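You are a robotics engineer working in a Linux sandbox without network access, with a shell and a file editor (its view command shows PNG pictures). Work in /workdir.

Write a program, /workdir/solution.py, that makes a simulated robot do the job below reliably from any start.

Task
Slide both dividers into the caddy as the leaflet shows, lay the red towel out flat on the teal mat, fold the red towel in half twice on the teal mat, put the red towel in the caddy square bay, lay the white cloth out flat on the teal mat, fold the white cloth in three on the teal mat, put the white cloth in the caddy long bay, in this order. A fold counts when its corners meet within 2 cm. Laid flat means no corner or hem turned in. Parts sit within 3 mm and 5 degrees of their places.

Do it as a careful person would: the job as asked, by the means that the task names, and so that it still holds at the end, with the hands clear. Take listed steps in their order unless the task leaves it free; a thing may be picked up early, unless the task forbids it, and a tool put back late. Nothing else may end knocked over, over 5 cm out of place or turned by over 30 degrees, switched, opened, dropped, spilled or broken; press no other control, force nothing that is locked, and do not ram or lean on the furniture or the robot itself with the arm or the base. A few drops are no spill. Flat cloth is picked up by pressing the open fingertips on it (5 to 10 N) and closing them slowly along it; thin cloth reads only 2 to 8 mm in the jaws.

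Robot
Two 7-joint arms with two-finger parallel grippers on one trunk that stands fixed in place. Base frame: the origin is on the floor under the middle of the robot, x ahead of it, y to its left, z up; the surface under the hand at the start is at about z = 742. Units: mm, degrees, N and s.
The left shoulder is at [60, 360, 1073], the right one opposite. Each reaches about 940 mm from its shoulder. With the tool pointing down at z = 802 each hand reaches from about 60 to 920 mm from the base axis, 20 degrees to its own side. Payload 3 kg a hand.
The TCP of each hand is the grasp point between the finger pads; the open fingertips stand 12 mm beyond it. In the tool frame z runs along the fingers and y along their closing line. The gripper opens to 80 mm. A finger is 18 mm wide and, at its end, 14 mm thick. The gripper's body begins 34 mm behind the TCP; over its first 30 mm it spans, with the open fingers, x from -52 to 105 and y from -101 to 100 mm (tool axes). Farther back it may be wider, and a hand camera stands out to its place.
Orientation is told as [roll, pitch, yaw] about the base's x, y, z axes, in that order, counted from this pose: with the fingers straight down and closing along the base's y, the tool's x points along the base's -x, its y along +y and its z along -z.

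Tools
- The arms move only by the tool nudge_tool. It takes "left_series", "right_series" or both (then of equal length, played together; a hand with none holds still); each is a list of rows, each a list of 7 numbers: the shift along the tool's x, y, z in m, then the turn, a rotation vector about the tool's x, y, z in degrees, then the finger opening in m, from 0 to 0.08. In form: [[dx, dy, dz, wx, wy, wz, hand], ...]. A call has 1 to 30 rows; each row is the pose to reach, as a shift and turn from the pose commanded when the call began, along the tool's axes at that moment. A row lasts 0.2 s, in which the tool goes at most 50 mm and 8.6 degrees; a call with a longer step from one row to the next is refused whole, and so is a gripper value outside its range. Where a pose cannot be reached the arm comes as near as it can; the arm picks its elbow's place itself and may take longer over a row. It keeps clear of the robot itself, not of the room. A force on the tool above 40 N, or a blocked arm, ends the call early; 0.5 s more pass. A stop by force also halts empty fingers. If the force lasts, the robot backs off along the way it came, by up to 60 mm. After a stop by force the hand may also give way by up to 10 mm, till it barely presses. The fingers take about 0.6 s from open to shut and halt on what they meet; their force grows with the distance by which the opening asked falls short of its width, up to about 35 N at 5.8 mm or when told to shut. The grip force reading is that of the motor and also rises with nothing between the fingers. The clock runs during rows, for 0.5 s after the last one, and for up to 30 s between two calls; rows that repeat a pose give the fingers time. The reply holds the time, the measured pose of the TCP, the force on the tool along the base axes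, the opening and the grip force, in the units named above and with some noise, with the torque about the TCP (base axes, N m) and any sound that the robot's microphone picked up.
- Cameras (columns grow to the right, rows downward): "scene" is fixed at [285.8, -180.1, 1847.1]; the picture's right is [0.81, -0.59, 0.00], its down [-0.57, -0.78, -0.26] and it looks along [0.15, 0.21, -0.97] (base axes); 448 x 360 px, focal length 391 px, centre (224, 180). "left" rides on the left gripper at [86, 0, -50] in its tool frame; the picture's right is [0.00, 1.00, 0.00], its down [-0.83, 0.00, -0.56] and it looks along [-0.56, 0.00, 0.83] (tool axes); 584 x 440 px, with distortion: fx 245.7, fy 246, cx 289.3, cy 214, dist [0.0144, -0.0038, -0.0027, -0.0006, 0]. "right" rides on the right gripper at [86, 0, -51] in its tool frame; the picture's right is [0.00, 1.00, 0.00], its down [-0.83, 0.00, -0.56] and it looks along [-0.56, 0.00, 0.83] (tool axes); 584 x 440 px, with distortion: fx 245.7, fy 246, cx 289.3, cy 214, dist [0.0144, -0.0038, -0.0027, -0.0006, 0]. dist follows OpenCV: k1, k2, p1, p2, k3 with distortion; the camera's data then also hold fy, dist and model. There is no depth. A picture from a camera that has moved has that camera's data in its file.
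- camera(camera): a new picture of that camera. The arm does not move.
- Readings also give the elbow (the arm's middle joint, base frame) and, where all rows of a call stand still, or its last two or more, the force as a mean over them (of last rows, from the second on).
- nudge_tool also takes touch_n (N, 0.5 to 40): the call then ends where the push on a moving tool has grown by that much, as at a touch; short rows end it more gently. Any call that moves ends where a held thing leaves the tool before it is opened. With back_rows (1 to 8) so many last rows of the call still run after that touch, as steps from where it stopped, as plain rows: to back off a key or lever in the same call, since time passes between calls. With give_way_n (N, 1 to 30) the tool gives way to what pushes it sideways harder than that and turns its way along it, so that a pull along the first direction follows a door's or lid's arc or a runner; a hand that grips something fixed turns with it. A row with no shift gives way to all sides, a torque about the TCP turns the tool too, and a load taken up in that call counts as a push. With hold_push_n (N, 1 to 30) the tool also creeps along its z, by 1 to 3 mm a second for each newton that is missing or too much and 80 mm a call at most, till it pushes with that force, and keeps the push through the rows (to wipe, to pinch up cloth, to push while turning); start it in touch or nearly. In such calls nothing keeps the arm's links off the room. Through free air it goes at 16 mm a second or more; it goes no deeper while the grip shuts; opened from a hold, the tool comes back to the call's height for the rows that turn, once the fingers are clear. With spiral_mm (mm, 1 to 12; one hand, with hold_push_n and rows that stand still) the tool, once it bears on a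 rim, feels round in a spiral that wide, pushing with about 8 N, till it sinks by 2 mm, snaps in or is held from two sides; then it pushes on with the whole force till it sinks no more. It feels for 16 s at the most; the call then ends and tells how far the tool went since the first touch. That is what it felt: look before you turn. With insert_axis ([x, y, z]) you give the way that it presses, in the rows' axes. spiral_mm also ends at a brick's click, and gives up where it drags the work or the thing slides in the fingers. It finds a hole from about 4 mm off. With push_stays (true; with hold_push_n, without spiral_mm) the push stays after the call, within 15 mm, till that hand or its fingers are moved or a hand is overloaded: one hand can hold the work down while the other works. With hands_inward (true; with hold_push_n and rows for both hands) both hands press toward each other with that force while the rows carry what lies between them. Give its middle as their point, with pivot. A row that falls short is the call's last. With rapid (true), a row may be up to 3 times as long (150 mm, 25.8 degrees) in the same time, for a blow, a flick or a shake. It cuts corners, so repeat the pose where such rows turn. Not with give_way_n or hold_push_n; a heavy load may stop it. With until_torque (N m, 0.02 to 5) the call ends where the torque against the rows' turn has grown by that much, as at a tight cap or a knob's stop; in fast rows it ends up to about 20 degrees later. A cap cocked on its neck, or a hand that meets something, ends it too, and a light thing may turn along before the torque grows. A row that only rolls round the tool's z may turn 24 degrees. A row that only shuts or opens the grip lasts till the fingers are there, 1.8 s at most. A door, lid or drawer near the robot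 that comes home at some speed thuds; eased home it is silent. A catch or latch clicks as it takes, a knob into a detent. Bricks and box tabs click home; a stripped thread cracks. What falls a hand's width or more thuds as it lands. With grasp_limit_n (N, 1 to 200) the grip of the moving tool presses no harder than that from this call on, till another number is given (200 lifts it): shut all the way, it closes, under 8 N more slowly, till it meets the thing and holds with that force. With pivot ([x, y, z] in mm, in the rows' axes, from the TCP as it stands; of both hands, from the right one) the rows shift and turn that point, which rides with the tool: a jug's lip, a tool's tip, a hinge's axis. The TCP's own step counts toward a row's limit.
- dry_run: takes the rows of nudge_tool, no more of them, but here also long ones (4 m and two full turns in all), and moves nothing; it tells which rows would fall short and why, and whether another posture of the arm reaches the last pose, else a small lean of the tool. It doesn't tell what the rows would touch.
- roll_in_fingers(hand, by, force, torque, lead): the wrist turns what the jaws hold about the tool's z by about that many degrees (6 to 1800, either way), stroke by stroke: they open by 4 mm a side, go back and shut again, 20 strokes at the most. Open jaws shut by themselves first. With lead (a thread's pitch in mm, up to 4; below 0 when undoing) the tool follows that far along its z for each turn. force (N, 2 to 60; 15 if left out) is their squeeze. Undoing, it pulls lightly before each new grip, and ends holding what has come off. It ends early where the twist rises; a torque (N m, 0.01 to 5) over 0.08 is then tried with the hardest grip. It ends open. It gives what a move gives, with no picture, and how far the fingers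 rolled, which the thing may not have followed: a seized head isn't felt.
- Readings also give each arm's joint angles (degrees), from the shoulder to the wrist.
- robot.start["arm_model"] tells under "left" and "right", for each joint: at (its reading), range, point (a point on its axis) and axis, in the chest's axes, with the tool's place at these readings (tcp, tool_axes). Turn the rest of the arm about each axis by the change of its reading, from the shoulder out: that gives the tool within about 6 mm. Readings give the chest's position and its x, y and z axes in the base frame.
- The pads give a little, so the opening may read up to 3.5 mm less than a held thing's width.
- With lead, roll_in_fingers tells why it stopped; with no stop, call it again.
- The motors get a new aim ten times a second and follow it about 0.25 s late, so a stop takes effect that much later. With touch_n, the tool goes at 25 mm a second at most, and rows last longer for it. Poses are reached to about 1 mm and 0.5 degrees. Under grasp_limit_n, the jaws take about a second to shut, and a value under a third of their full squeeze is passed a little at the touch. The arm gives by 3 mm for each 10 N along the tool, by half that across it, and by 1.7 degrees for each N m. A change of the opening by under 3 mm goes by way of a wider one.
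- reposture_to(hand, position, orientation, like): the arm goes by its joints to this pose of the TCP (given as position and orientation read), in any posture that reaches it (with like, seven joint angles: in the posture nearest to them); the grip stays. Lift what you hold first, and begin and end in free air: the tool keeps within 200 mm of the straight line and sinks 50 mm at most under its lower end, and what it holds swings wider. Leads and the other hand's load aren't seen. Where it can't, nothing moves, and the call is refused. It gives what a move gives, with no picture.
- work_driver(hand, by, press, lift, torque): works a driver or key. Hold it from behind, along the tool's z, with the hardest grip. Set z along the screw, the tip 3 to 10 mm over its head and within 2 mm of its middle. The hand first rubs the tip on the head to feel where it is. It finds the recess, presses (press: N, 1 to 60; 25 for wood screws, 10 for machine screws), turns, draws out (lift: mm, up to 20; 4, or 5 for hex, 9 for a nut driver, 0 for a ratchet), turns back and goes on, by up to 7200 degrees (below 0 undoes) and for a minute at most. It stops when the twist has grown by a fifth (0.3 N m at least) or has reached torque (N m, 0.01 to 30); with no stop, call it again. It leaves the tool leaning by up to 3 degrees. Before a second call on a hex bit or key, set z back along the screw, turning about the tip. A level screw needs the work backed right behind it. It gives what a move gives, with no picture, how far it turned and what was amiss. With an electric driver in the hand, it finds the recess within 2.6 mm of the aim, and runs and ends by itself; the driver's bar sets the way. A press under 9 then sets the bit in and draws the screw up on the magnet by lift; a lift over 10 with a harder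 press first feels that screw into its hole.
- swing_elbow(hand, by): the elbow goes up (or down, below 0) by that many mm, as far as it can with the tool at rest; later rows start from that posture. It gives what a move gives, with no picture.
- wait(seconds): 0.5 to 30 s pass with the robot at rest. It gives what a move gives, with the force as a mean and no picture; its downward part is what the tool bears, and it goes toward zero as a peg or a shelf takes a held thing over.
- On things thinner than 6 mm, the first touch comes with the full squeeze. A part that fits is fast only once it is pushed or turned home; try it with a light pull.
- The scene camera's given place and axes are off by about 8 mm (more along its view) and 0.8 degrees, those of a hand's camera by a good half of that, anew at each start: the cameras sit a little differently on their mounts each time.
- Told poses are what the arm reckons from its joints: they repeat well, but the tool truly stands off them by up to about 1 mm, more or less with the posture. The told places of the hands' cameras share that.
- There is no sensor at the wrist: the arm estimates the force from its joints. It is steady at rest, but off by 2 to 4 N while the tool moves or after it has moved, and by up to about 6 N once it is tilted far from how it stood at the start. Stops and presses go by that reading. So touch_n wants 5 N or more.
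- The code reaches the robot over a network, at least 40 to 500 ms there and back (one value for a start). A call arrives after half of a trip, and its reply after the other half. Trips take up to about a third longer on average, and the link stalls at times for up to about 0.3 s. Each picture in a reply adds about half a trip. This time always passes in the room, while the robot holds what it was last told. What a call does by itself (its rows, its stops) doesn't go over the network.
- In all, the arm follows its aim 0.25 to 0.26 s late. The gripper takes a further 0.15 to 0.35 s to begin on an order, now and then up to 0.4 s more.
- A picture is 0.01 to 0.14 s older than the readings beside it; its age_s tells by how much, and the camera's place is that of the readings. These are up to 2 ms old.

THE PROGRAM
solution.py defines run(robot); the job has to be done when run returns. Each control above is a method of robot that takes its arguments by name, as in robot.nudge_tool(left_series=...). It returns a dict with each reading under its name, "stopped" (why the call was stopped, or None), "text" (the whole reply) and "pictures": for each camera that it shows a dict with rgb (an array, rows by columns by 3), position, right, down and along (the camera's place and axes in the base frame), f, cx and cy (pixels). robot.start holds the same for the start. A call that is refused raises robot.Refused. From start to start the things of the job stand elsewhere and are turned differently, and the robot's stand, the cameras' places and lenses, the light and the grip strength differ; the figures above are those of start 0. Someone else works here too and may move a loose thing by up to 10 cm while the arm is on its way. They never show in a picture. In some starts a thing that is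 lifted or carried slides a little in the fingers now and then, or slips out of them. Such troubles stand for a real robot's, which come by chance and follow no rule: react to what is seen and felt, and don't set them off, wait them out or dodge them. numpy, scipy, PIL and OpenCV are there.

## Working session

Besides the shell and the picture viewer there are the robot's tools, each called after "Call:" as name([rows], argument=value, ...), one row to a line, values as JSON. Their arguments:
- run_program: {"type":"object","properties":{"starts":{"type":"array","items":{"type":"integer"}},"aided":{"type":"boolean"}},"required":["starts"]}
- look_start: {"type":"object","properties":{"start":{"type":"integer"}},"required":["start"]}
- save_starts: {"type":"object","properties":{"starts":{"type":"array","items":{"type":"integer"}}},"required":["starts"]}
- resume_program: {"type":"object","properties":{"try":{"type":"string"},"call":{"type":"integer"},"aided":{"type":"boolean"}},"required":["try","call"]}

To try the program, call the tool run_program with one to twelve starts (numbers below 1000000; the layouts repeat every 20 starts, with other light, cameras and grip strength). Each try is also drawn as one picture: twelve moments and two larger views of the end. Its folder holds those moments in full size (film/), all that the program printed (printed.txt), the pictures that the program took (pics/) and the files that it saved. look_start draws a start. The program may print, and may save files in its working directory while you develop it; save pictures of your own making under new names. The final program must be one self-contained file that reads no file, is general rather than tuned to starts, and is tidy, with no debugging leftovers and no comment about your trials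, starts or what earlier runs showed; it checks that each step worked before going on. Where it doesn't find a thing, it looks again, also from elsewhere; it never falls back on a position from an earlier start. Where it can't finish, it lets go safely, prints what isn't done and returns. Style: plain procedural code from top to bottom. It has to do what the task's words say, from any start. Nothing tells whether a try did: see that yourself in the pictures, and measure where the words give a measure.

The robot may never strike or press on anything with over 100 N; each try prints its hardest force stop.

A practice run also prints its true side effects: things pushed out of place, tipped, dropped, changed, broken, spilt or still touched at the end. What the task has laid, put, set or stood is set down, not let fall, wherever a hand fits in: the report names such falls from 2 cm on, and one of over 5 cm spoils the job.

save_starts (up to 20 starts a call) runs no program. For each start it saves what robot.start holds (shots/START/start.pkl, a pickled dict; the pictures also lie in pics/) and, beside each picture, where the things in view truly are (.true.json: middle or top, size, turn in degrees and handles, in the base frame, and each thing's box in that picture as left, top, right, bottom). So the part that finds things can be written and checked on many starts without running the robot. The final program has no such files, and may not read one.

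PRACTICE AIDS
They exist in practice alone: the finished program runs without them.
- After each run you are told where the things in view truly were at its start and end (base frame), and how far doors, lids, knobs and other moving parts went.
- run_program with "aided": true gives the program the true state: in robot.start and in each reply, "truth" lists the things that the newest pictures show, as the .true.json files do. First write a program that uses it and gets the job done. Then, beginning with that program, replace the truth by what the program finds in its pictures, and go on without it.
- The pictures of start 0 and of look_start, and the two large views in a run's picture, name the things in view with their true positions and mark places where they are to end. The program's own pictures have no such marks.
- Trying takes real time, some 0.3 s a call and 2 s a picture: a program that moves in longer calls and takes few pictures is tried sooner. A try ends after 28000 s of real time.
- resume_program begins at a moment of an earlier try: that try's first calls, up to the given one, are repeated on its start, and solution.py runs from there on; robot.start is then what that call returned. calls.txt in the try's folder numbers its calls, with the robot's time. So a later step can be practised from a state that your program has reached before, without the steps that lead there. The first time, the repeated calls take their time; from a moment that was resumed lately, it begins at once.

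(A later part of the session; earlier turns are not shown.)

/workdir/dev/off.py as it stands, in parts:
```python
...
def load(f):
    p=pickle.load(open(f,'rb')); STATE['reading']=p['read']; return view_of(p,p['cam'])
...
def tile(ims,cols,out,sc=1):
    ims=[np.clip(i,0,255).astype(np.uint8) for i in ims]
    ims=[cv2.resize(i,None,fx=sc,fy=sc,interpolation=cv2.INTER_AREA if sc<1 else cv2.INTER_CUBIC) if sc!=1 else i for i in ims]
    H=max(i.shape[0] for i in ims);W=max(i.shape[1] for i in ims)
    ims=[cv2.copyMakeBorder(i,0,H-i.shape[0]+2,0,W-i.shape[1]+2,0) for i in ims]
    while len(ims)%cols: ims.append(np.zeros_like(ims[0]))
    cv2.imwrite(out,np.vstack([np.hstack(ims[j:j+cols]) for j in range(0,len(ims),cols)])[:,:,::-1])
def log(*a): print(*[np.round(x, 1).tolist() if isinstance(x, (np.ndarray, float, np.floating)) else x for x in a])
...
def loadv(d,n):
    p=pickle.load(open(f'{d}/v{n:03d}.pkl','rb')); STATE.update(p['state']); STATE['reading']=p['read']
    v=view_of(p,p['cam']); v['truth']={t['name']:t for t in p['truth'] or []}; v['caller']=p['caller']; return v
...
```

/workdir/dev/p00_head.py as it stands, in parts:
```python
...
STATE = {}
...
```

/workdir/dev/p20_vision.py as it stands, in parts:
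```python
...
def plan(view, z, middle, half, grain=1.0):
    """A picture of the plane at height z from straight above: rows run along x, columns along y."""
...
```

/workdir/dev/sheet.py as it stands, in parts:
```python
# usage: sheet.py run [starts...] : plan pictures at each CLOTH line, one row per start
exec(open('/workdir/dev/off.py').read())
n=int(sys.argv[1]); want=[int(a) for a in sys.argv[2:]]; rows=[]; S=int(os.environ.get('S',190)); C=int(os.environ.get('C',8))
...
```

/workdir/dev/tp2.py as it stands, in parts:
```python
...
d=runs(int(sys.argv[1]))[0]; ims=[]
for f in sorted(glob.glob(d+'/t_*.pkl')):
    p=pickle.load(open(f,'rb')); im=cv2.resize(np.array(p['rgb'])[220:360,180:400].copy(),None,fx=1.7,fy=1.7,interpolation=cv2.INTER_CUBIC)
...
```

Call:
run_program(starts=[0,2,3,4,5,6,7,9,10,11,13,15], aided=true)

```text
start 0: the program ran to its end; ended at 367 s after 145 calls; force stops 0; side effects: none; picture: runs/023_start0/film.png
truly, at the start (base frame, mm): long divider middle [510.0, 476.0, 769.0], turned -90.0 degrees; short divider middle [510.0, 417.0, 769.0], turned -90.0 degrees; red towel middle [449.0, 309.0, 756.0], its own corners [[382.0, 377.0, 753.0], [386.0, 242.0, 742.0], [508.0, 230.0, 749.0], [533.0, 359.0, 741.0]], 31% lying open; teal mat top [525.0, 40.0, 742.0], turned -90.0 degrees; caddy square bay top [457.0, -232.0, 744.0], turned -90.0 degrees; white cloth middle [624.0, 300.0, 755.0], its own corners [[575.0, 381.0, 741.0], [577.0, 242.0, 741.0], [705.0, 211.0, 741.0], [681.0, 391.0, 741.0]], 36% lying open; caddy long bay top [510.0, -382.0, 744.0], turned -90.0 degrees; caddy middle [510.0, -295.0, 760.0], turned -90.0 degrees; leaflet middle [883.0, -29.0, 873.0], turned -98.0 degrees
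truly, at the end (base frame, mm): long divider middle [510.0, -316.0, 769.0], turned -90.0 degrees; short divider middle [556.0, -232.0, 769.0], turned -180.0 degrees; red towel middle [456.0, -234.0, 758.0], its own corners [[407.0, -209.0, 745.0], [404.0, -178.0, 764.0], [388.0, -173.0, 747.0], [393.0, -218.0, 762.0]], 23% lying open; teal mat top [525.0, 40.0, 742.0], turned -90.0 degrees; caddy square bay top [457.0, -232.0, 744.0], turned -90.0 degrees; white cloth middle [624.0, 300.0, 755.0], its own corners [[575.0, 381.0, 741.0], [577.0, 242.0, 741.0], [705.0, 211.0, 741.0], [681.0, 391.0, 741.0]], 36% lying open; caddy long bay top [510.0, -382.0, 744.0], turned -90.0 degrees; caddy middle [510.0, -295.0, 760.0], turned -90.0 degrees; leaflet middle [883.0, -29.0, 873.0], turned -98.0 degrees

start 2: the program ran to its end; ended at 340 s after 149 calls; force stops 1, the hardest at 40 N; side effects: none; picture: runs/023_start2/film.png
truly, at the start (base frame, mm): long divider middle [510.0, 476.0, 769.0], turned -90.0 degrees; short divider middle [510.0, 417.0, 769.0], turned -90.0 degrees; red towel middle [449.0, 310.0, 756.0], its own corners [[382.0, 377.0, 753.0], [386.0, 243.0, 742.0], [508.0, 230.0, 749.0], [533.0, 359.0, 741.0]], 31% lying open; teal mat top [525.0, 40.0, 742.0], turned -90.0 degrees; caddy square bay top [458.0, -232.0, 744.0], turned -90.0 degrees; white cloth middle [624.0, 300.0, 755.0], its own corners [[575.0, 381.0, 741.0], [577.0, 242.0, 741.0], [705.0, 212.0, 741.0], [681.0, 391.0, 741.0]], 36% lying open; caddy long bay top [510.0, -382.0, 744.0], turned -90.0 degrees; caddy middle [510.0, -295.0, 760.0], turned -90.0 degrees
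truly, at the end (base frame, mm): long divider middle [510.0, -315.0, 769.0], turned -90.0 degrees; short divider middle [555.0, -231.0, 769.0], turned 180.0 degrees; red towel middle [465.0, -232.0, 757.0], its own corners [[411.0, -211.0, 745.0], [423.0, -189.0, 779.0], [418.0, -173.0, 745.0], [426.0, -173.0, 745.0]], 25% lying open; teal mat top [525.0, 40.0, 742.0], turned -90.0 degrees; caddy square bay top [458.0, -232.0, 744.0], turned -90.0 degrees; white cloth middle [624.0, 300.0, 755.0], its own corners [[575.0, 381.0, 741.0], [577.0, 242.0, 741.0], [705.0, 212.0, 741.0], [681.0, 391.0, 741.0]], 36% lying open; caddy long bay top [510.0, -382.0, 744.0], turned -90.0 degrees; caddy middle [510.0, -295.0, 760.0], turned -90.0 degrees; leaflet middle [861.0, 28.0, 873.0], turned -104.0 degrees

start 3: the program ran to its end; ended at 316 s after 156 calls; force stops 0; side effects: none; picture: runs/023_start3/film.png
truly, at the start (base frame, mm): long divider middle [510.0, 476.0, 769.0], turned -90.0 degrees; short divider middle [510.0, 417.0, 769.0], turned -90.0 degrees; red towel middle [449.0, 309.0, 756.0], its own corners [[382.0, 377.0, 753.0], [386.0, 242.0, 742.0], [508.0, 230.0, 749.0], [533.0, 359.0, 741.0]], 31% lying open; teal mat top [525.0, 40.0, 742.0], turned -90.0 degrees; caddy square bay top [457.0, -232.0, 744.0], turned -90.0 degrees; white cloth middle [624.0, 300.0, 755.0], its own corners [[575.0, 381.0, 741.0], [577.0, 242.0, 741.0], [705.0, 211.0, 741.0], [681.0, 391.0, 741.0]], 36% lying open; caddy long bay top [510.0, -382.0, 744.0], turned -90.0 degrees; caddy middle [510.0, -295.0, 760.0], turned -90.0 degrees; leaflet middle [865.0, 2.0, 873.0], turned -102.0 degrees; stock carton middle [915.0, 500.0, 795.0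], turned -94.0 degrees
truly, at the end (base frame, mm): long divider middle [511.0, -318.0, 787.0], turned -91.0 degrees; short divider middle [555.0, -234.0, 793.0], turned -179.0 degrees; red towel middle [450.0, -228.0, 775.0], its own corners [[375.0, -185.0, 749.0], [442.0, -219.0, 745.0], [497.0, -303.0, 745.0], [489.0, -217.0, 745.0]], 21% lying open; teal mat top [525.0, 40.0, 742.0], turned -90.0 degrees; caddy square bay top [458.0, -233.0, 744.0], turned -90.0 degrees; white cloth middle [491.0, 68.0, 745.0], its own corners [[404.0, 205.0, 741.0], [392.0, -51.0, 743.0], [496.0, -61.0, 754.0], [511.0, 185.0, 747.0]], 61% lying open; caddy long bay top [511.0, -382.0, 744.0], turned -90.0 degrees; caddy middle [511.0, -295.0, 760.0], turned -90.0 degrees
FAILED stopped in row 5 (left hand): the arm was blocked (hand on the other arm); the commanded pose is now the measured one

start 4: the program ran to its end; ended at 294 s after 126 calls; force stops 0; side effects: wipe towel is still touched; picture: runs/023_start4/film.png
truly, at the start (base frame, mm): long divider middle [510.0, 476.0, 769.0], turned -90.0 degrees; short divider middle [510.0, 417.0, 769.0], turned -90.0 degrees; red towel middle [449.0, 310.0, 756.0], its own corners [[382.0, 377.0, 753.0], [386.0, 243.0, 742.0], [508.0, 230.0, 749.0], [533.0, 359.0, 741.0]], 31% lying open; teal mat top [525.0, 40.0, 742.0], turned -90.0 degrees; caddy square bay top [458.0, -232.0, 744.0], turned -90.0 degrees; white cloth middle [624.0, 300.0, 755.0], its own corners [[575.0, 381.0, 741.0], [577.0, 242.0, 741.0], [705.0, 212.0, 741.0], [681.0, 391.0, 741.0]], 36% lying open; caddy long bay top [510.0, -382.0, 744.0], turned -90.0 degrees; caddy middle [510.0, -295.0, 760.0], turned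 -90.0 degrees
truly, at the end (base frame, mm): long divider middle [510.0, -315.0, 769.0], turned -90.0 degrees; short divider middle [555.0, -232.0, 769.0], turned 180.0 degrees; red towel middle [441.0, 108.0, 753.0], its own corners [[396.0, 204.0, 744.0], [390.0, 131.0, 750.0], [393.0, 158.0, 754.0], [382.0, 192.0, 747.0]], 32% lying open; teal mat top [525.0, 40.0, 742.0], turned -90.0 degrees; caddy square bay top [458.0, -232.0, 744.0], turned -90.0 degrees; white cloth middle [624.0, 300.0, 755.0], its own corners [[575.0, 381.0, 741.0], [577.0, 242.0, 741.0], [705.0, 212.0, 741.0], [681.0, 391.0, 741.0]], 36% lying open; caddy long bay top [510.0, -382.0, 744.0], turned -90.0 degrees; caddy middle [510.0, -295.0, 760.0], turned -90.0 degrees
FAILED a hand did not get to its place

start 5: the program ran to its end; ended at 300 s after 132 calls; force stops 2, the hardest at 40 N; side effects: none; picture: runs/023_start5/film.png
truly, at the start (base frame, mm): long divider middle [510.0, 476.0, 769.0], turned -90.0 degrees; short divider middle [510.0, 417.0, 769.0], turned -90.0 degrees; red towel middle [449.0, 310.0, 756.0], its own corners [[382.0, 377.0, 753.0], [386.0, 243.0, 742.0], [508.0, 230.0, 749.0], [533.0, 359.0, 741.0]], 31% lying open; teal mat top [525.0, 40.0, 742.0], turned -90.0 degrees; caddy square bay top [458.0, -232.0, 744.0], turned -90.0 degrees; white cloth middle [624.0, 300.0, 755.0], its own corners [[575.0, 381.0, 741.0], [577.0, 242.0, 741.0], [705.0, 212.0, 741.0], [681.0, 391.0, 741.0]], 36% lying open; caddy long bay top [510.0, -382.0, 744.0], turned -90.0 degrees; caddy middle [510.0, -295.0, 760.0], turned -90.0 degrees; leaflet middle [880.0, 42.0, 873.0], turned -87.0 degrees
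truly, at the end (base frame, mm): long divider middle [510.0, -316.0, 769.0], turned -90.0 degrees; short divider middle [555.0, -232.0, 769.0], turned -180.0 degrees; red towel middle [457.0, -223.0, 775.0], its own corners [[420.0, -148.0, 765.0], [432.0, -222.0, 745.0], [510.0, -251.0, 751.0], [484.0, -189.0, 745.0]], 22% lying open; teal mat top [525.0, 40.0, 742.0], turned -90.0 degrees; caddy square bay top [458.0, -232.0, 744.0], turned -90.0 degrees; white cloth middle [506.0, 34.0, 749.0], its own corners [[423.0, 155.0, 743.0], [450.0, -81.0, 743.0], [548.0, -73.0, 743.0], [522.0, 163.0, 746.0]], 47% lying open; caddy long bay top [510.0, -382.0, 744.0], turned -90.0 degrees; caddy middle [510.0, -295.0, 760.0], turned -90.0 degrees; leaflet middle [880.0, 42.0, 873.0], turned -87.0 degrees
FAILED the fingers did not catch the cloth

start 6: the program ran to its end; ended at 294 s after 126 calls; force stops 0; side effects: wipe towel is still touched; picture: runs/023_start6/film.png
truly, at the start (base frame, mm): long divider middle [510.0, 476.0, 769.0], turned -90.0 degrees; short divider middle [510.0, 417.0, 769.0], turned -90.0 degrees; red towel middle [449.0, 309.0, 756.0], its own corners [[382.0, 377.0, 753.0], [386.0, 242.0, 742.0], [508.0, 230.0, 749.0], [533.0, 359.0, 741.0]], 31% lying open; teal mat top [525.0, 40.0, 742.0], turned -90.0 degrees; caddy square bay top [457.0, -232.0, 744.0], turned -90.0 degrees; white cloth middle [624.0, 300.0, 755.0], its own corners [[575.0, 381.0, 741.0], [577.0, 242.0, 741.0], [705.0, 211.0, 741.0], [681.0, 391.0, 741.0]], 36% lying open; caddy long bay top [510.0, -382.0, 744.0], turned -90.0 degrees; leaflet middle [825.0, 55.0, 873.0], turned -90.0 degrees; caddy middle [510.0, -295.0, 760.0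], turned -90.0 degrees
truly, at the end (base frame, mm): long divider middle [510.0, -316.0, 769.0], turned -90.0 degrees; short divider middle [555.0, -233.0, 769.0], turned -180.0 degrees; red towel middle [475.0, 171.0, 751.0], its own corners [[430.0, 236.0, 743.0], [435.0, 220.0, 780.0], [423.0, 229.0, 781.0], [447.0, 211.0, 745.0]], 23% lying open; teal mat top [525.0, 40.0, 742.0], turned -90.0 degrees; caddy square bay top [457.0, -232.0, 744.0], turned -90.0 degrees; white cloth middle [624.0, 300.0, 755.0], its own corners [[575.0, 381.0, 741.0], [577.0, 242.0, 741.0], [705.0, 211.0, 741.0], [681.0, 391.0, 741.0]], 36% lying open; caddy long bay top [510.0, -382.0, 744.0], turned -90.0 degrees; leaflet middle [827.0, 55.0, 873.0], turned -90.0 degrees
FAILED a hand did not get to its place

start 7: the program ran to its end; ended at 421 s after 157 calls; force stops 4, the hardest at 40 N; side effects: none; picture: runs/023_start7/film.png
truly, at the start (base frame, mm): long divider middle [510.0, 476.0, 769.0], turned -90.0 degrees; short divider middle [510.0, 417.0, 769.0], turned -90.0 degrees; red towel middle [449.0, 309.0, 756.0], its own corners [[382.0, 377.0, 753.0], [386.0, 242.0, 742.0], [508.0, 230.0, 749.0], [533.0, 359.0, 741.0]], 31% lying open; teal mat top [525.0, 40.0, 742.0], turned -90.0 degrees; caddy square bay top [457.0, -232.0, 744.0], turned -90.0 degrees; white cloth middle [624.0, 300.0, 755.0], its own corners [[575.0, 381.0, 741.0], [577.0, 242.0, 741.0], [705.0, 211.0, 741.0], [681.0, 391.0, 741.0]], 36% lying open; caddy long bay top [510.0, -382.0, 744.0], turned -90.0 degrees; caddy middle [510.0, -295.0, 760.0], turned -90.0 degrees; leaflet middle [831.0, -100.0, 873.0], turned -90.0 degrees
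truly, at the end (base frame, mm): long divider middle [511.0, -315.0, 769.0], turned -90.0 degrees; short divider middle [511.0, 417.0, 769.0], turned -90.0 degrees; red towel middle [443.0, -228.0, 775.0], its own corners [[413.0, -161.0, 757.0], [432.0, -214.0, 745.0], [438.0, -293.0, 745.0], [477.0, -198.0, 745.0]], 21% lying open; teal mat top [525.0, 40.0, 742.0], turned -90.0 degrees; caddy square bay top [457.0, -232.0, 744.0], turned -90.0 degrees; white cloth middle [512.0, -378.0, 753.0], its own corners [[406.0, -360.0, 785.0], [634.0, -357.0, 771.0], [636.0, -391.0, 758.0], [394.0, -369.0, 762.0]], 31% lying open; caddy long bay top [510.0, -382.0, 744.0], turned -90.0 degrees; caddy middle [510.0, -295.0, 760.0], turned -90.0 degrees; leaflet middle [831.0, -100.0, 873.0], turned -90.0 degrees

start 9: the program ran to its end; ended at 257 s after 122 calls; force stops 0; side effects: none; picture: runs/023_start9/film.png
truly, at the start (base frame, mm): long divider middle [510.0, 476.0, 769.0], turned -90.0 degrees; short divider middle [510.0, 417.0, 769.0], turned -90.0 degrees; red towel middle [449.0, 309.0, 756.0], its own corners [[382.0, 377.0, 753.0], [386.0, 242.0, 742.0], [508.0, 230.0, 749.0], [533.0, 359.0, 741.0]], 31% lying open; teal mat top [525.0, 40.0, 742.0], turned -90.0 degrees; caddy square bay top [457.0, -232.0, 744.0], turned -90.0 degrees; white cloth middle [624.0, 300.0, 755.0], its own corners [[575.0, 381.0, 741.0], [577.0, 242.0, 741.0], [705.0, 211.0, 741.0], [681.0, 391.0, 741.0]], 36% lying open; caddy long bay top [510.0, -382.0, 744.0], turned -90.0 degrees; leaflet middle [867.0, -61.0, 873.0], turned -94.0 degrees; caddy middle [510.0, -295.0, 760.0], turned -90.0 degrees
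truly, at the end (base frame, mm): long divider middle [510.0, -316.0, 769.0], turned -90.0 degrees; short divider middle [555.0, -232.0, 769.0], turned -180.0 degrees; red towel middle [446.0, -238.0, 775.0], its own corners [[428.0, -156.0, 762.0], [446.0, -223.0, 745.0], [463.0, -297.0, 752.0], [469.0, -204.0, 745.0]], 22% lying open; teal mat top [525.0, 40.0, 742.0], turned -90.0 degrees; caddy square bay top [457.0, -232.0, 744.0], turned -90.0 degrees; white cloth middle [526.0, 56.0, 745.0], its own corners [[387.0, 178.0, 743.0], [407.0, -75.0, 743.0], [661.0, -52.0, 748.0], [637.0, 168.0, 768.0]], 89% lying open; caddy long bay top [510.0, -382.0, 744.0], turned -90.0 degrees; caddy middle [510.0, -295.0, 760.0], turned -90.0 degrees; leaflet middle [867.0, -61.0, 873.0], turned -94.0 degrees
FAILED the white cloth is not seen whole

start 10: the program ran to its end; ended at 351 s after 147 calls; force stops 0; side effects: none; picture: runs/023_start10/film.png
truly, at the start (base frame, mm): long divider middle [510.0, 476.0, 769.0], turned -90.0 degrees; short divider middle [510.0, 417.0, 769.0], turned -90.0 degrees; red towel middle [449.0, 309.0, 756.0], its own corners [[382.0, 377.0, 753.0], [386.0, 242.0, 742.0], [508.0, 230.0, 749.0], [533.0, 359.0, 741.0]], 31% lying open; teal mat top [525.0, 40.0, 742.0], turned -90.0 degrees; caddy square bay top [457.0, -232.0, 744.0], turned -90.0 degrees; white cloth middle [624.0, 300.0, 755.0], its own corners [[575.0, 381.0, 741.0], [577.0, 242.0, 741.0], [705.0, 211.0, 741.0], [681.0, 391.0, 741.0]], 36% lying open; caddy long bay top [510.0, -382.0, 744.0], turned -90.0 degrees; caddy middle [510.0, -295.0, 760.0], turned -90.0 degrees; stock carton middle [915.0, 500.0, 795.0], turned -94.0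 degrees
truly, at the end (base frame, mm): long divider middle [510.0, -316.0, 769.0], turned -90.0 degrees; short divider middle [556.0, -231.0, 769.0], turned -180.0 degrees; red towel middle [458.0, -224.0, 758.0], its own corners [[413.0, -213.0, 745.0], [418.0, -170.0, 770.0], [419.0, -148.0, 772.0], [419.0, -189.0, 745.0]], 24% lying open; teal mat top [525.0, 40.0, 742.0], turned -90.0 degrees; caddy square bay top [457.0, -232.0, 744.0], turned -90.0 degrees; white cloth middle [624.0, 300.0, 755.0], its own corners [[575.0, 381.0, 741.0], [577.0, 242.0, 741.0], [705.0, 211.0, 741.0], [681.0, 391.0, 741.0]], 36% lying open; caddy long bay top [510.0, -382.0, 744.0], turned -90.0 degrees; caddy middle [510.0, -295.0, 760.0], turned -90.0 degrees; leaflet middle [813.0, -97.0, 873.0], turned -100.0 degrees

start 11: the program ran to its end; ended at 382 s after 160 calls; force stops 2, the hardest at 40 N; side effects: none; picture: runs/023_start11/film.png
truly, at the start (base frame, mm): long divider middle [510.0, 476.0, 769.0], turned -90.0 degrees; short divider middle [510.0, 417.0, 769.0], turned -90.0 degrees; red towel middle [449.0, 310.0, 756.0], its own corners [[382.0, 377.0, 753.0], [386.0, 243.0, 742.0], [508.0, 230.0, 749.0], [533.0, 359.0, 741.0]], 31% lying open; teal mat top [525.0, 40.0, 742.0], turned -90.0 degrees; caddy square bay top [458.0, -232.0, 744.0], turned -90.0 degrees; white cloth middle [624.0, 300.0, 755.0], its own corners [[575.0, 381.0, 741.0], [577.0, 242.0, 741.0], [705.0, 212.0, 741.0], [681.0, 391.0, 741.0]], 36% lying open; caddy long bay top [510.0, -382.0, 744.0], turned -90.0 degrees; caddy middle [510.0, -295.0, 760.0], turned -90.0 degrees
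truly, at the end (base frame, mm): long divider middle [510.0, -316.0, 769.0], turned -90.0 degrees; short divider middle [555.0, -232.0, 769.0], turned -180.0 degrees; red towel middle [441.0, -233.0, 773.0], its own corners [[398.0, -167.0, 760.0], [433.0, -218.0, 745.0], [423.0, -268.0, 745.0], [474.0, -196.0, 745.0]], 21% lying open; teal mat top [525.0, 40.0, 742.0], turned -90.0 degrees; caddy square bay top [458.0, -232.0, 744.0], turned -90.0 degrees; white cloth middle [506.0, -383.0, 756.0], its own corners [[403.0, -349.0, 784.0], [619.0, -369.0, 774.0], [614.0, -360.0, 747.0], [390.0, -367.0, 760.0]], 29% lying open; caddy long bay top [510.0, -382.0, 744.0], turned -90.0 degrees; caddy middle [510.0, -295.0, 760.0], turned -90.0 degrees; leaflet middle [816.0, -131.0, 873.0], turned -101.0 degrees

start 13: the program ran to its end; ended at 284 s after 131 calls; force stops 5, the hardest at 40 N; side effects: none; picture: runs/023_start13/film.png
truly, at the start (base frame, mm): long divider middle [510.0, 476.0, 769.0], turned -90.0 degrees; short divider middle [510.0, 417.0, 769.0], turned -90.0 degrees; red towel middle [449.0, 310.0, 756.0], its own corners [[382.0, 377.0, 753.0], [386.0, 243.0, 742.0], [508.0, 230.0, 749.0], [533.0, 359.0, 741.0]], 31% lying open; teal mat top [525.0, 40.0, 742.0], turned -90.0 degrees; caddy square bay top [458.0, -232.0, 744.0], turned -90.0 degrees; white cloth middle [624.0, 300.0, 755.0], its own corners [[575.0, 381.0, 741.0], [577.0, 242.0, 741.0], [705.0, 212.0, 741.0], [681.0, 391.0, 741.0]], 36% lying open; caddy long bay top [510.0, -382.0, 744.0], turned -90.0 degrees; leaflet middle [813.0, -125.0, 873.0], turned -96.0 degrees; caddy middle [510.0, -295.0, 760.0], turned -90.0 degrees
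truly, at the end (base frame, mm): long divider middle [511.0, -315.0, 769.0], turned -90.0 degrees; short divider middle [556.0, -232.0, 769.0], turned -180.0 degrees; red towel middle [450.0, -230.0, 774.0], its own corners [[420.0, -156.0, 763.0], [441.0, -217.0, 745.0], [500.0, -301.0, 755.0], [487.0, -193.0, 745.0]], 22% lying open; teal mat top [525.0, 40.0, 742.0], turned -90.0 degrees; caddy square bay top [458.0, -232.0, 744.0], turned -90.0 degrees; white cloth middle [505.0, 56.0, 748.0], its own corners [[441.0, 190.0, 744.0], [450.0, -67.0, 743.0], [527.0, -59.0, 767.0], [495.0, 174.0, 761.0]], 44% lying open; caddy long bay top [510.0, -382.0, 744.0], turned -90.0 degrees; caddy middle [510.0, -295.0, 760.0], turned -90.0 degrees; leaflet middle [820.0, -128.0, 873.0], turned -96.0 degrees
FAILED the fingers did not catch the cloth

start 15: the program ran to its end; ended at 312 s after 137 calls; force stops 2, the hardest at 40 N; side effects: none; picture: runs/023_start15/film.png
truly, at the start (base frame, mm): long divider middle [510.0, 476.0, 769.0], turned -90.0 degrees; short divider middle [510.0, 417.0, 769.0], turned -90.0 degrees; red towel middle [449.0, 310.0, 756.0], its own corners [[382.0, 377.0, 753.0], [386.0, 243.0, 742.0], [508.0, 230.0, 749.0], [533.0, 359.0, 741.0]], 31% lying open; teal mat top [525.0, 40.0, 742.0], turned -90.0 degrees; caddy square bay top [458.0, -232.0, 744.0], turned -90.0 degrees; white cloth middle [624.0, 300.0, 755.0], its own corners [[575.0, 381.0, 741.0], [577.0, 242.0, 741.0], [705.0, 212.0, 741.0], [681.0, 391.0, 741.0]], 36% lying open; caddy long bay top [510.0, -382.0, 744.0], turned -90.0 degrees; leaflet middle [851.0, -3.0, 873.0], turned -96.0 degrees; caddy middle [510.0, -295.0,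 760.0], turned -90.0 degrees
truly, at the end (base frame, mm): long divider middle [510.0, -317.0, 786.0], turned -90.0 degrees; short divider middle [555.0, -232.0, 788.0], turned -180.0 degrees; red towel middle [443.0, -232.0, 772.0], its own corners [[384.0, -156.0, 776.0], [441.0, -218.0, 745.0], [434.0, -289.0, 745.0], [485.0, -191.0, 745.0]], 21% lying open; teal mat top [525.0, 40.0, 742.0], turned -90.0 degrees; white cloth middle [595.0, 47.0, 752.0], its own corners [[633.0, 200.0, 743.0], [494.0, 23.0, 743.0], [643.0, -53.0, 743.0], [535.0, 1.0, 743.0]], 45% lying open; caddy long bay top [511.0, -382.0, 744.0], turned -90.0 degrees; leaflet middle [851.0, -3.0, 873.0], turned -96.0 degrees; caddy middle [511.0, -295.0, 760.0], turned -90.0 degrees
FAILED a hand did not get to its place
```

```bash
cd /workdir; S=130 C=9 python3 dev/sheet.py 23
```

```text
(no output)
```

View /workdir/v/a.png

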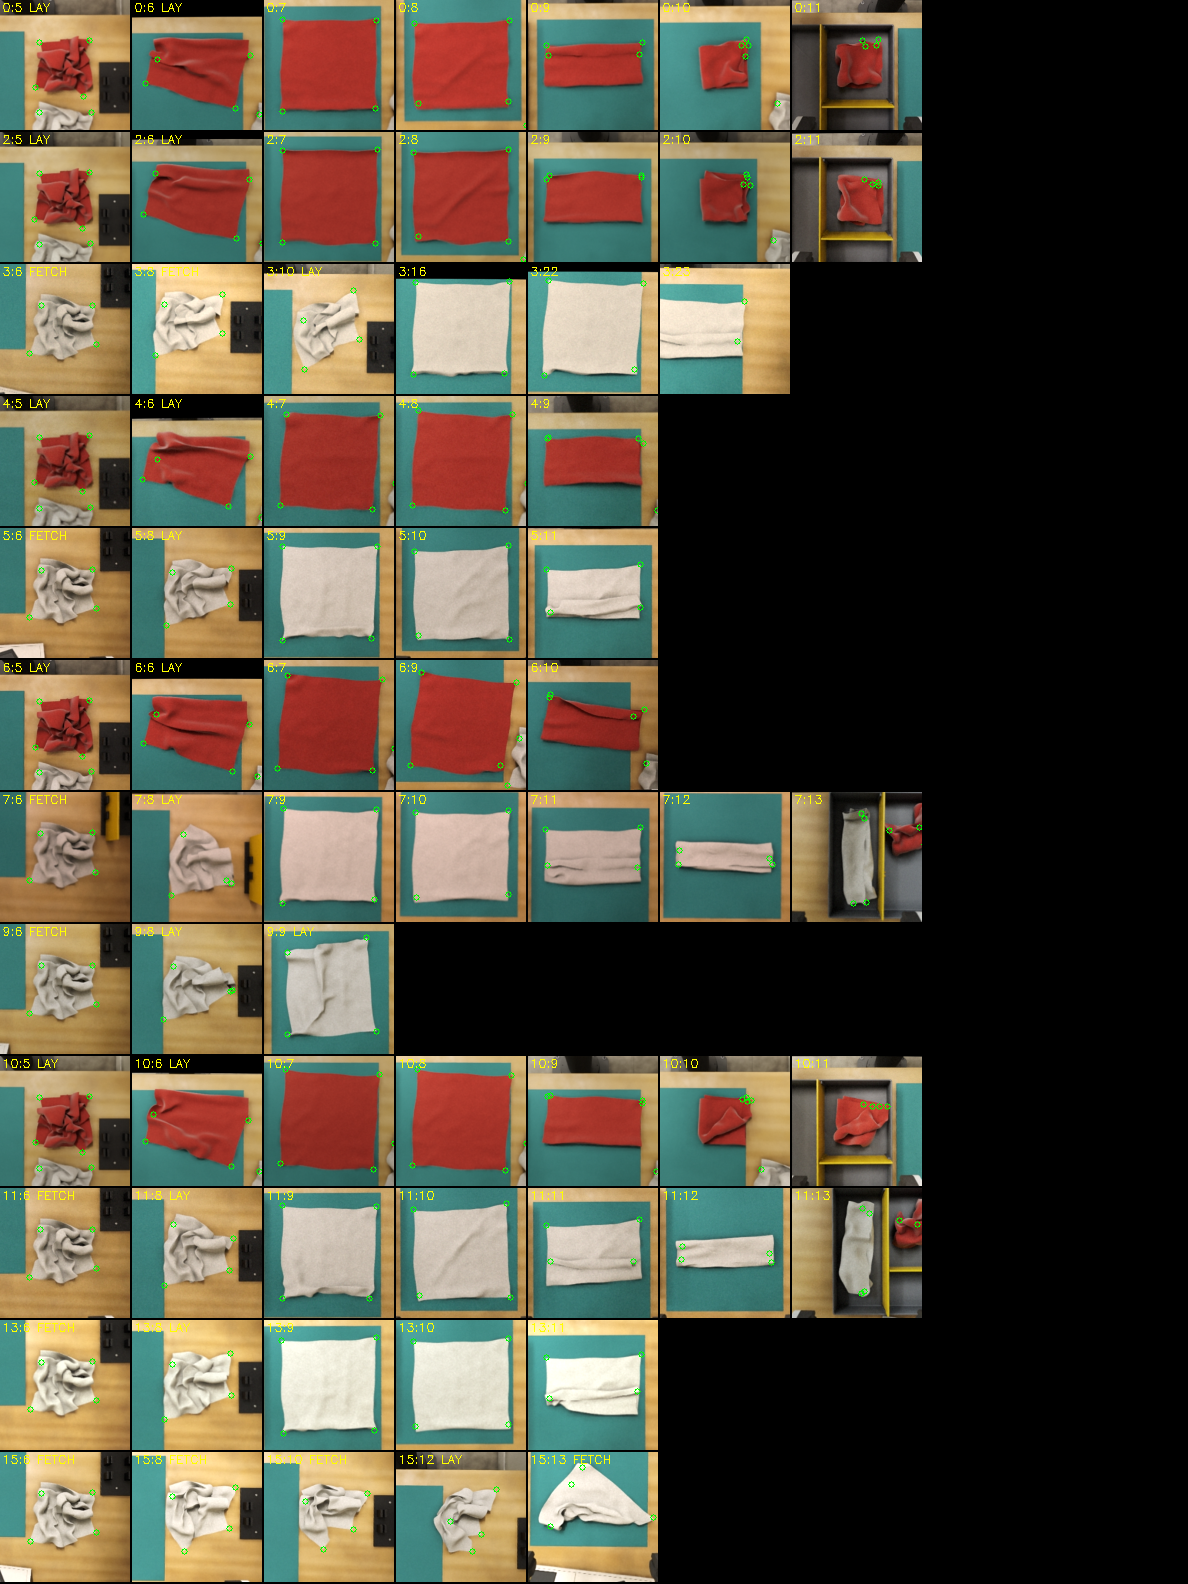

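```bash
cd /workdir; for s in 0 2 4 6 10; do echo == $s; grep -E "felt|raised|open|STOP|NOT THERE|TROUBLE|sides|JOLT" runs/023_start$s/log.txt | grep -v "white cloth \[" | sed -e 's/red towel//; s/^\[\([0-9]*\)|[0-9]*\]/\1/' | cut -c1-170 | awk 'NR==1||NR>8'; done
```

```text
== 0
65 STOP stopped in row 10 (left hand): the force on the tool changed by as much as was asked; the commanded pose now lies on the
186 raised 2.4 2.8 edge
192 STOP stopped in row 4 (left hand): the force on the tool changed by as much as was asked; the commanded pose now lies on the 
216   [[396, 186, 756], [393, -68, 743], [642, -69, 745], [632, 183, 743]] open 98.0 top 759.0
216 sides [256.4, 242.3, 239.2, 252.5] 61131.5
249   [[421, 166, 751], [428, -91, 743], [644, -79, 743], [640, 164, 743]] open 94.0 top 756.0
249 sides [245.4, 226.7, 231.1, 254.2] 58447.1
271 raised 4.4 2.4 edge
286   [[420, 166, 749], [427, -92, 743], [455, -86, 746], [451, 159, 747]] open 46.0 top 759.0
291 STOP stopped in row 11 (left hand): the arm was blocked (upper arm on something outside); the commanded pose is now the measu
309 raised 3.2 edge
327   [[420, 166, 748], [418, 146, 764], [403, 159, 749], [449, 157, 748]] open 24.0 top 772.0
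330 STOP stopped in row 11 (left hand): the arm was blocked; the commanded pose is now the measured one
348 raised 4.4 edge
351   [[425, 98, 803], [409, 143, 844], [406, 118, 821], [443, 118, 813]] open 11.0 top 941.0
366   [[407, -209, 745], [404, -178, 764], [388, -173, 747], [393, -218, 762]] open 23.0 top 788.0
== 2
59 STOP stopped in row 9 (left hand): the force on the tool changed by as much as was asked; the commanded pose now lies on the 
168 raised 1.8 2.9 edge
174 STOP stopped in row 4 (left hand): the force on the tool changed by as much as was asked; the commanded pose now lies on the 
195   [[393, 188, 754], [395, -68, 758], [642, -69, 745], [646, 183, 743]] open 100.0 top 758.0
195 sides [249.7, 246.0, 249.8, 256.7] 63388.7
225   [[409, 172, 752], [416, -85, 754], [643, -73, 743], [656, 172, 743]] open 97.0 top 758.0
225 sides [248.1, 238.3, 245.0, 257.9] 61533.9
244 raised 2.5 2.5 edge
259   [[406, 172, 743], [413, -85, 744], [402, -76, 756], [401, 173, 745]] open 54.0 top 761.0
278 JOLT r: [454.6, -46.8, 756.7] [2.3, 0.1, -0.4] F[-0.6, -0.8, 2.3] w4.3 g6.3 stopped in row 20 (right hand): the force on the tool passed its limit at 40 N (the readin
283 raised 4.0 edge
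298   [[406, 172, 743], [425, 161, 769], [429, 181, 746], [399, 169, 745]] open 26.0 top 782.0
319 raised 3.6 edge
322   [[417, 112, 787], [426, 160, 831], [431, 127, 796], [418, 114, 791]] open 13.0 top 929.0
340   [[411, -211, 745], [423, -189, 779], [418, -173, 745], [426, -173, 745]] open 25.0 top 799.0
== 4
62 STOP stopped in row 8 (left hand): the force on the tool changed by as much as was asked; the commanded pose now lies on the 
172 raised 2.5 2.0 edge
177 STOP stopped in row 4 (left hand): the force on the tool changed by as much as was asked; the commanded pose now lies on the 
199   [[394, 201, 751], [391, -54, 743], [636, -70, 745], [646, 180, 749]] open 100.0 top 757.0
199 sides [247.6, 240.3, 253.1, 254.4] 63570.5
229   [[392, 201, 745], [379, -53, 743], [637, -70, 745], [650, 182, 749]] open 100.0 top 750.0
229 sides [249.9, 253.1, 256.5, 250.3] 63988.4
247 raised 2.0 2.2 edge
263   [[396, 204, 744], [381, -53, 743], [382, -55, 744], [382, 192, 746]] open 51.0 top 772.0
266 STOP stopped in row 10 (left hand): the arm was blocked; the commanded pose is now the measured one
283 raised 3.0 edge
294 NOT THERE l: [439.5, 334.3, 1021.3] [0.0, 8.1, -30.4] F[1.1, 0.0, -1.3] w80.0 g0.1 r: [435.0, 133.9, 797.4] [-17.0, -0.1, 0.6] F[0.0, -0.2, 1.2] w28.0 g0.1 
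== 6
60 STOP stopped in row 8 (left hand): the force on the tool changed by as much as was asked; the commanded pose now lies on the 
175 raised 2.7 1.8 edge
181 STOP stopped in row 4 (left hand): the force on the tool changed by as much as was asked; the commanded pose now lies on the 
202   [[393, 209, 745], [381, -46, 754], [631, -72, 744], [637, 184, 745]] open 100.0 top 759.0
202 sides [257.9, 253.1, 244.0, 255.7] 64920.6
230   [[426, 234, 742], [400, -22, 755], [652, -53, 744], [651, 192, 743]] open 100.0 top 755.0
230 sides [250.5, 255.1, 237.4, 257.1] 64204.3
246 raised 3.0 2.1 edge
262   [[430, 236, 742], [399, -21, 750], [389, -18, 753], [450, 208, 746]] open 47.0 top 768.0
266 STOP stopped in row 10 (left hand): the arm was blocked (upper arm on something outside); the commanded pose is now the measu
282 raised 3.6 edge
294 NOT THERE l: [434.2, 342.5, 1018.1] [0.5, 8.7, -31.3] F[-0.2, 1.3, -1.1] w80.1 g0.1 r: [474.7, 212.0, 776.2] [-17.1, 0.0, -8.0] F[0.6, -0.5, 1.4] w27.6 g0.0 
== 10
63 STOP stopped in row 9 (left hand): the force on the tool changed by as much as was asked; the commanded pose now lies on the 
175 raised 10.7 2.1 edge
181 STOP stopped in row 5 (left hand): the force on the tool changed by as much as was asked; the commanded pose now lies on the 
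203   [[391, 202, 743], [376, -54, 743], [631, -65, 754], [645, 184, 744]] open 100.0 top 754.0
203 sides [249.0, 254.4, 250.2, 253.1] 63952.0
234   [[391, 202, 743], [376, -54, 743], [634, -67, 748], [648, 185, 743]] open 100.0 top 748.0
234 sides [249.4, 255.7, 253.6, 252.4] 64234.8
252 raised 2.5 1.9 edge
269   [[394, 204, 743], [376, -52, 743], [372, -46, 744], [386, 204, 753]] open 52.0 top 760.0
292 raised 3.1 edge
308   [[394, 204, 743], [389, 190, 753], [390, 214, 747], [383, 202, 745]] open 28.0 top 778.0
312 STOP stopped in row 11 (left hand): the arm was blocked; the commanded pose is now the measured one
331 raised 7.3 edge
334   [[403, 126, 785], [418, 215, 833], [426, 218, 803], [405, 154, 784]] open 14.0 top 939.0
350   [[413, -213, 745], [418, -170, 770], [419, -148, 772], [419, -189, 745]] open 24.0 top 784.0
```

```bash
cd /workdir; grep -h "elbow" runs/023_start{4,6}/log.txt | cut -c1-150; cat > /tmp/j.py <<'E'
import pickle,glob,sys
for d in sys.argv[1:]:
  for f in sorted(glob.glob(d+'/v0*.pkl'))[4:]:
    r=pickle.load(open(f,'rb'))['read']
    print(f[-8:-4],int(r['time']),*[f"{h[0]} {[int(x) for x in r[h+'_position']]} j{[int(x) for x in r[h+'_joint angles']]} e{[int(x) for x in r[h+'_elbow']]}" for h in ('left','right')])
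E
python3 /tmp/j.py runs/023_start4 runs/023_start10; grep -A1 "NOT THERE" runs/023_start4/log.txt | cut -c1-900; python3 -c "
import pickle
s=pickle.load(open('shots/0/start.pkl','rb'))
for j in s['arm_model']['left'].items(): print(j)" | cut -c1-1200
```

```text
[115|217] elbow left 102.5 79.1 [-90, 14, 103, 137, -19, 47, -61]
[119|231] elbow left 113.9 113.8 [-34, 30, 62, 104, -30, 63, -50]
[153|332] elbow left 87.6 47.8 [3, 27, 29, 89, 0, 86, 31]
[160|341] elbow left 55.7 11.4 [15, 16, 7, 131, -3, 35, -82]
[206|437] elbow left 48.6 48.5 [-2, 25, 22, 119, -15, 37, -58]
[209|440] elbow left 56.8 18.8 [14, 34, 6, 119, -7, 27, -63]
[269|538] elbow right 166.1 74.9 [44, -26, -30, 156, -17, 48, 6]
[293|597] elbow left 168.5 16.3 [13, -21, -7, 147, -6, 61, -20]
left_elbow: [22.9, 380.1, 1397.0]
[42|62] elbow left 43.3 27.5 [41, 57, 14, 62, -14, 61, -33]
[117|249] elbow left 118.7 58.6 [-96, 11, 109, 137, -14, 46, -65]
[121|266] elbow left 108.6 92.2 [-28, 26, 55, 104, -24, 61, -54]
[158|381] elbow left 77.4 16.6 [18, 25, 10, 89, 6, 87, 27]
[292|681] elbow left 155.8 45.5 [25, -23, -20, 148, -13, 62, -17]
[294|686] elbow left 45.5 45.5 [25, -23, -20, 148, -13, 62, -17]
left_elbow: [22.1, 409.0, 1393.9]
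v005 85 l [513, 310, 1022] j[4, 1, 1, 121, 2, 81, 4] e[152, 352, 1386] r [380, -500, 1032] j[3, -36, -26, 156, -18, 58, -8] e[-67, -405, 1370]
v006 152 l [576, 56, 1022] j[3, 27, 29, 89, 0, 86, 31] e[266, 309, 1320] r [400, -470, 981] j[6, -28, -25, 159, -16, 48, -50] e[-21, -404, 1386]
v007 199 l [576, 55, 1021] j[14, 25, 15, 89, 4, 86, 28] e[255, 288, 1324] r [400, -470, 984] j[7, -29, -26, 158, -16, 48, -50] e[-24, -408, 1385]
v008 228 l [577, 60, 1023] j[22, 24, 5, 89, 8, 87, 25] e[247, 275, 1326] r [399, -469, 982] j[7, -29, -27, 159, -17, 48, -49] e[-23, -409, 1384]
v009 262 l [517, 55, 1022] j[76, 24, -54, 102, 27, 87, 13] e[164, 205, 1341] r [400, -469, 983] j[46, -56, -64, 155, -53, 69, -22] e[-53, -587, 1277]
v005 86 l [513, 310, 1022] j[12, 1, -7, 121, 2, 80, 4] e[151, 349, 1385] r [379, -499, 1031] j[7, -38, -30, 156, -21, 59, -6] e[-72, -419, 1364]
v006 156 l [575, 55, 1020] j[3, 27, 29, 89, 0, 87, 32] e[268, 308, 1319] r [400, -470, 981] j[11, -29, -30, 158, -19, 49, -48] e[-25, -419, 1382]
v007 202 l [575, 56, 1021] j[14, 25, 15, 89, 5, 87, 28] e[256, 288, 1323] r [400, -470, 981] j[11, -29, -31, 159, -19, 48, -48] e[-26, -420, 1382]
v008 234 l [577, 62, 1021] j[22, 24, 4, 90, 8, 86, 25] e[246, 274, 1327] r [400, -470, 980] j[13, -30, -33, 159, -21, 49, -46] e[-27, -428, 1380]
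v009 269 l [518, 56, 1021] j[64, 19, -39, 102, 22, 85, 17] e[178, 233, 1350] r [400, -469, 981] j[121, 34, -137, 158, 29, 52, -85] e[41, -222, 1367]
v010 308 l [520, 110, 1020] j[62, 15, -41, 108, 18, 83, 15] e[172, 258, 1362] r [401, -469, 984] j[43, -51, -61, 155, -49, 65, -25] e[-53, -565, 1300]
v011 350 l [406, 444, 1020] j[41, -47, -51, 153, -39, 68, -23] e[-45, 539, 1324] r [516, -231, 961] j[36, 9, -23, 121, 9, 73, 8] e[182, -310, 1371]
[294|600] NOT THERE l: [439.5, 334.3, 1021.3] [0.0, 8.1, -30.4] F[1.1, 0.0, -1.3] w80.0 g0.1 r: [435.0, 133.9, 797.4] [-17.0, -0.1, 0.6] F[0.0, -0.2, 1.2] w28.0 g0.1 
[294|600] {'left': (array([ 519.02117384,  109.65928105, 1021.94337581]), array([[-0.91354546,  0.        , -0.40673664],
('at', [-6.13, -28.72, 1.39, 148.84, 0.78, 59.94, -5.29])
('range', [[-164.0, 164.0], [-99.0, 99.0], [-164.0, 164.0], [6.0, 174.0], [-164.0, 164.0], [-33.0, 179.0], [-209.0, 119.0]])
('point', [[60.0, 360.0, 0.0], [60.0, 360.0, 0.0], [-91.0, 343.8, 277.1], [-18.9, 349.5, 316.8], [353.2, 382.9, 195.4], [353.2, 382.9, 195.4], [440.7, 391.0, 88.3]])
('axis', [[0.0, 0.0, -1.0], [-0.1067, 0.9943, 0.0], [0.4778, 0.0513, -0.877], [-0.0855, 0.9963, 0.0117], [-0.8613, -0.0798, 0.5018], [-0.0924, 0.9957, -0.0002], [0.001, 0.0002, 1.0]])
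('slides', [False, False, False, False, False, False, False])
('tcp', [440.6, 391.0, -11.7])
('tool_axes', [[-1.0, -0.0001, 0.001], [-0.0001, 1.0, -0.0002], [-0.001, -0.0002, -1.0]])
```

View /workdir/runs/023_start4/film.png

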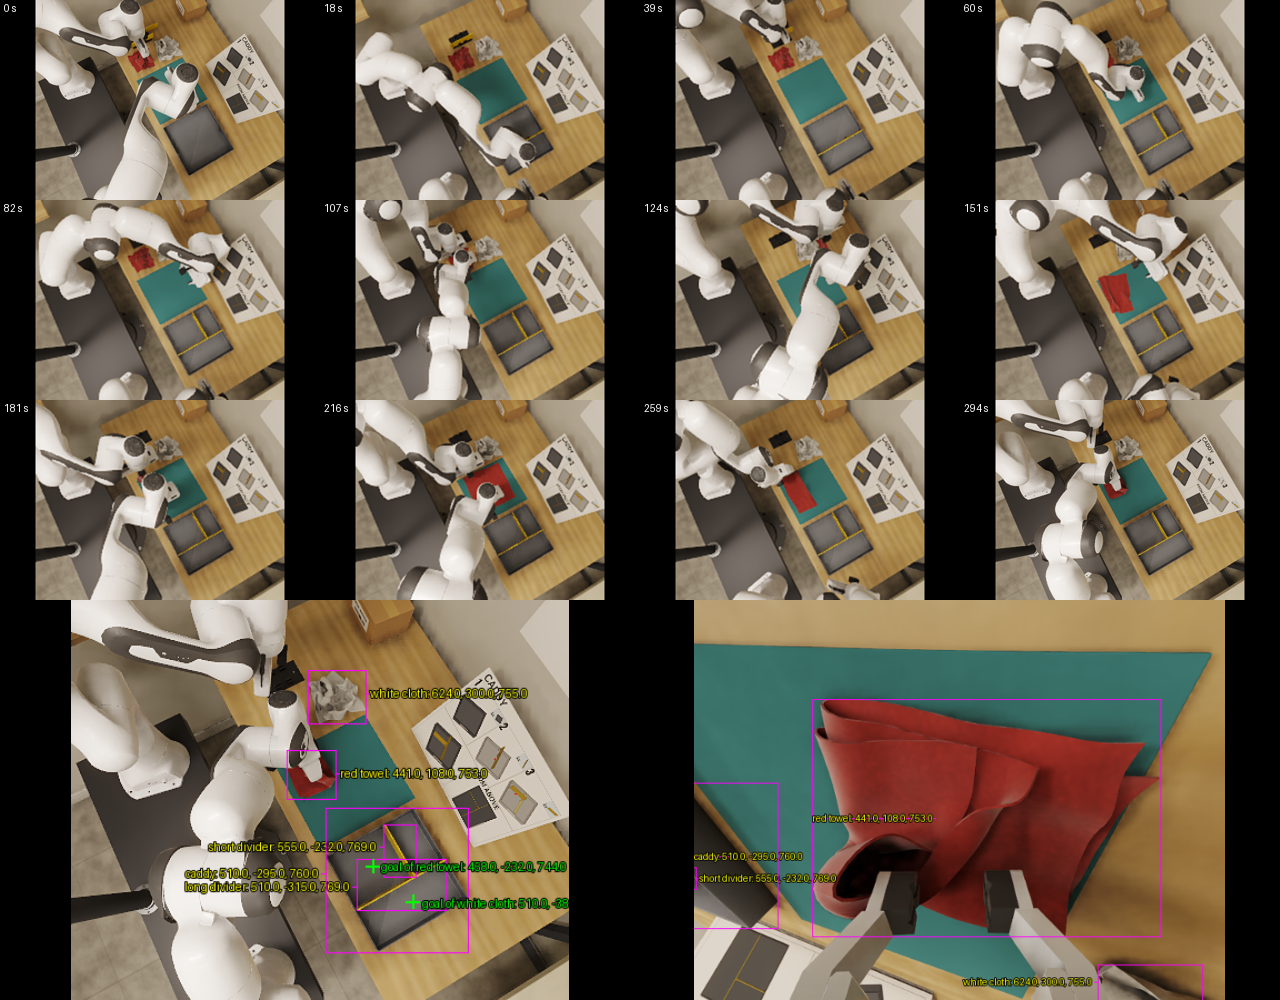

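```bash
cd /workdir; cat > /tmp/w5.py <<'E'
exec(open('/workdir/dev/off.py').read())
ims=[]
run=int(sys.argv[1])
for s in sys.argv[2:]:
    d=f'runs/{run:03d}_start{s}'; row=[]
    for l in open(d+'/log.txt'):
        w=l.split()
        if w[1:2]==['CLOTH'] and w[3] in('F1','F2','END'):
            v=loadv(d,int(w[2])); m=eval(l[l.index('[',2):l.index(']',l.index('[',2))+1])
            c=plan(v,746,np.array(m),150,1.0); im=np.ascontiguousarray(np.clip(c['rgb']*1.2,0,255).astype(np.uint8)[::-1,::-1])
            cv2.putText(im,s+w[3],(2,20),0,0.7,(255,255,0),2); row.append((v and STATE['reading']['time'],im))
    for f in sorted(glob.glob(d+'/t_*.pkl'))[1:]:
        p=pickle.load(open(f,'rb')); row.append((p['read']['time'],cv2.resize(np.asarray(p['rgb'])[60:400,122:462],(301,301))))
    row=[i for t,i in sorted(row,key=lambda r:r[0])][:6]
    ims+=row+[np.zeros((301,301,3),np.uint8)]*(6-len(row))
tile(ims,6,'v/a.png',0.66)
E
python3 /tmp/w5.py 23 0 2 4 6 10
```

```text
(no output)
```

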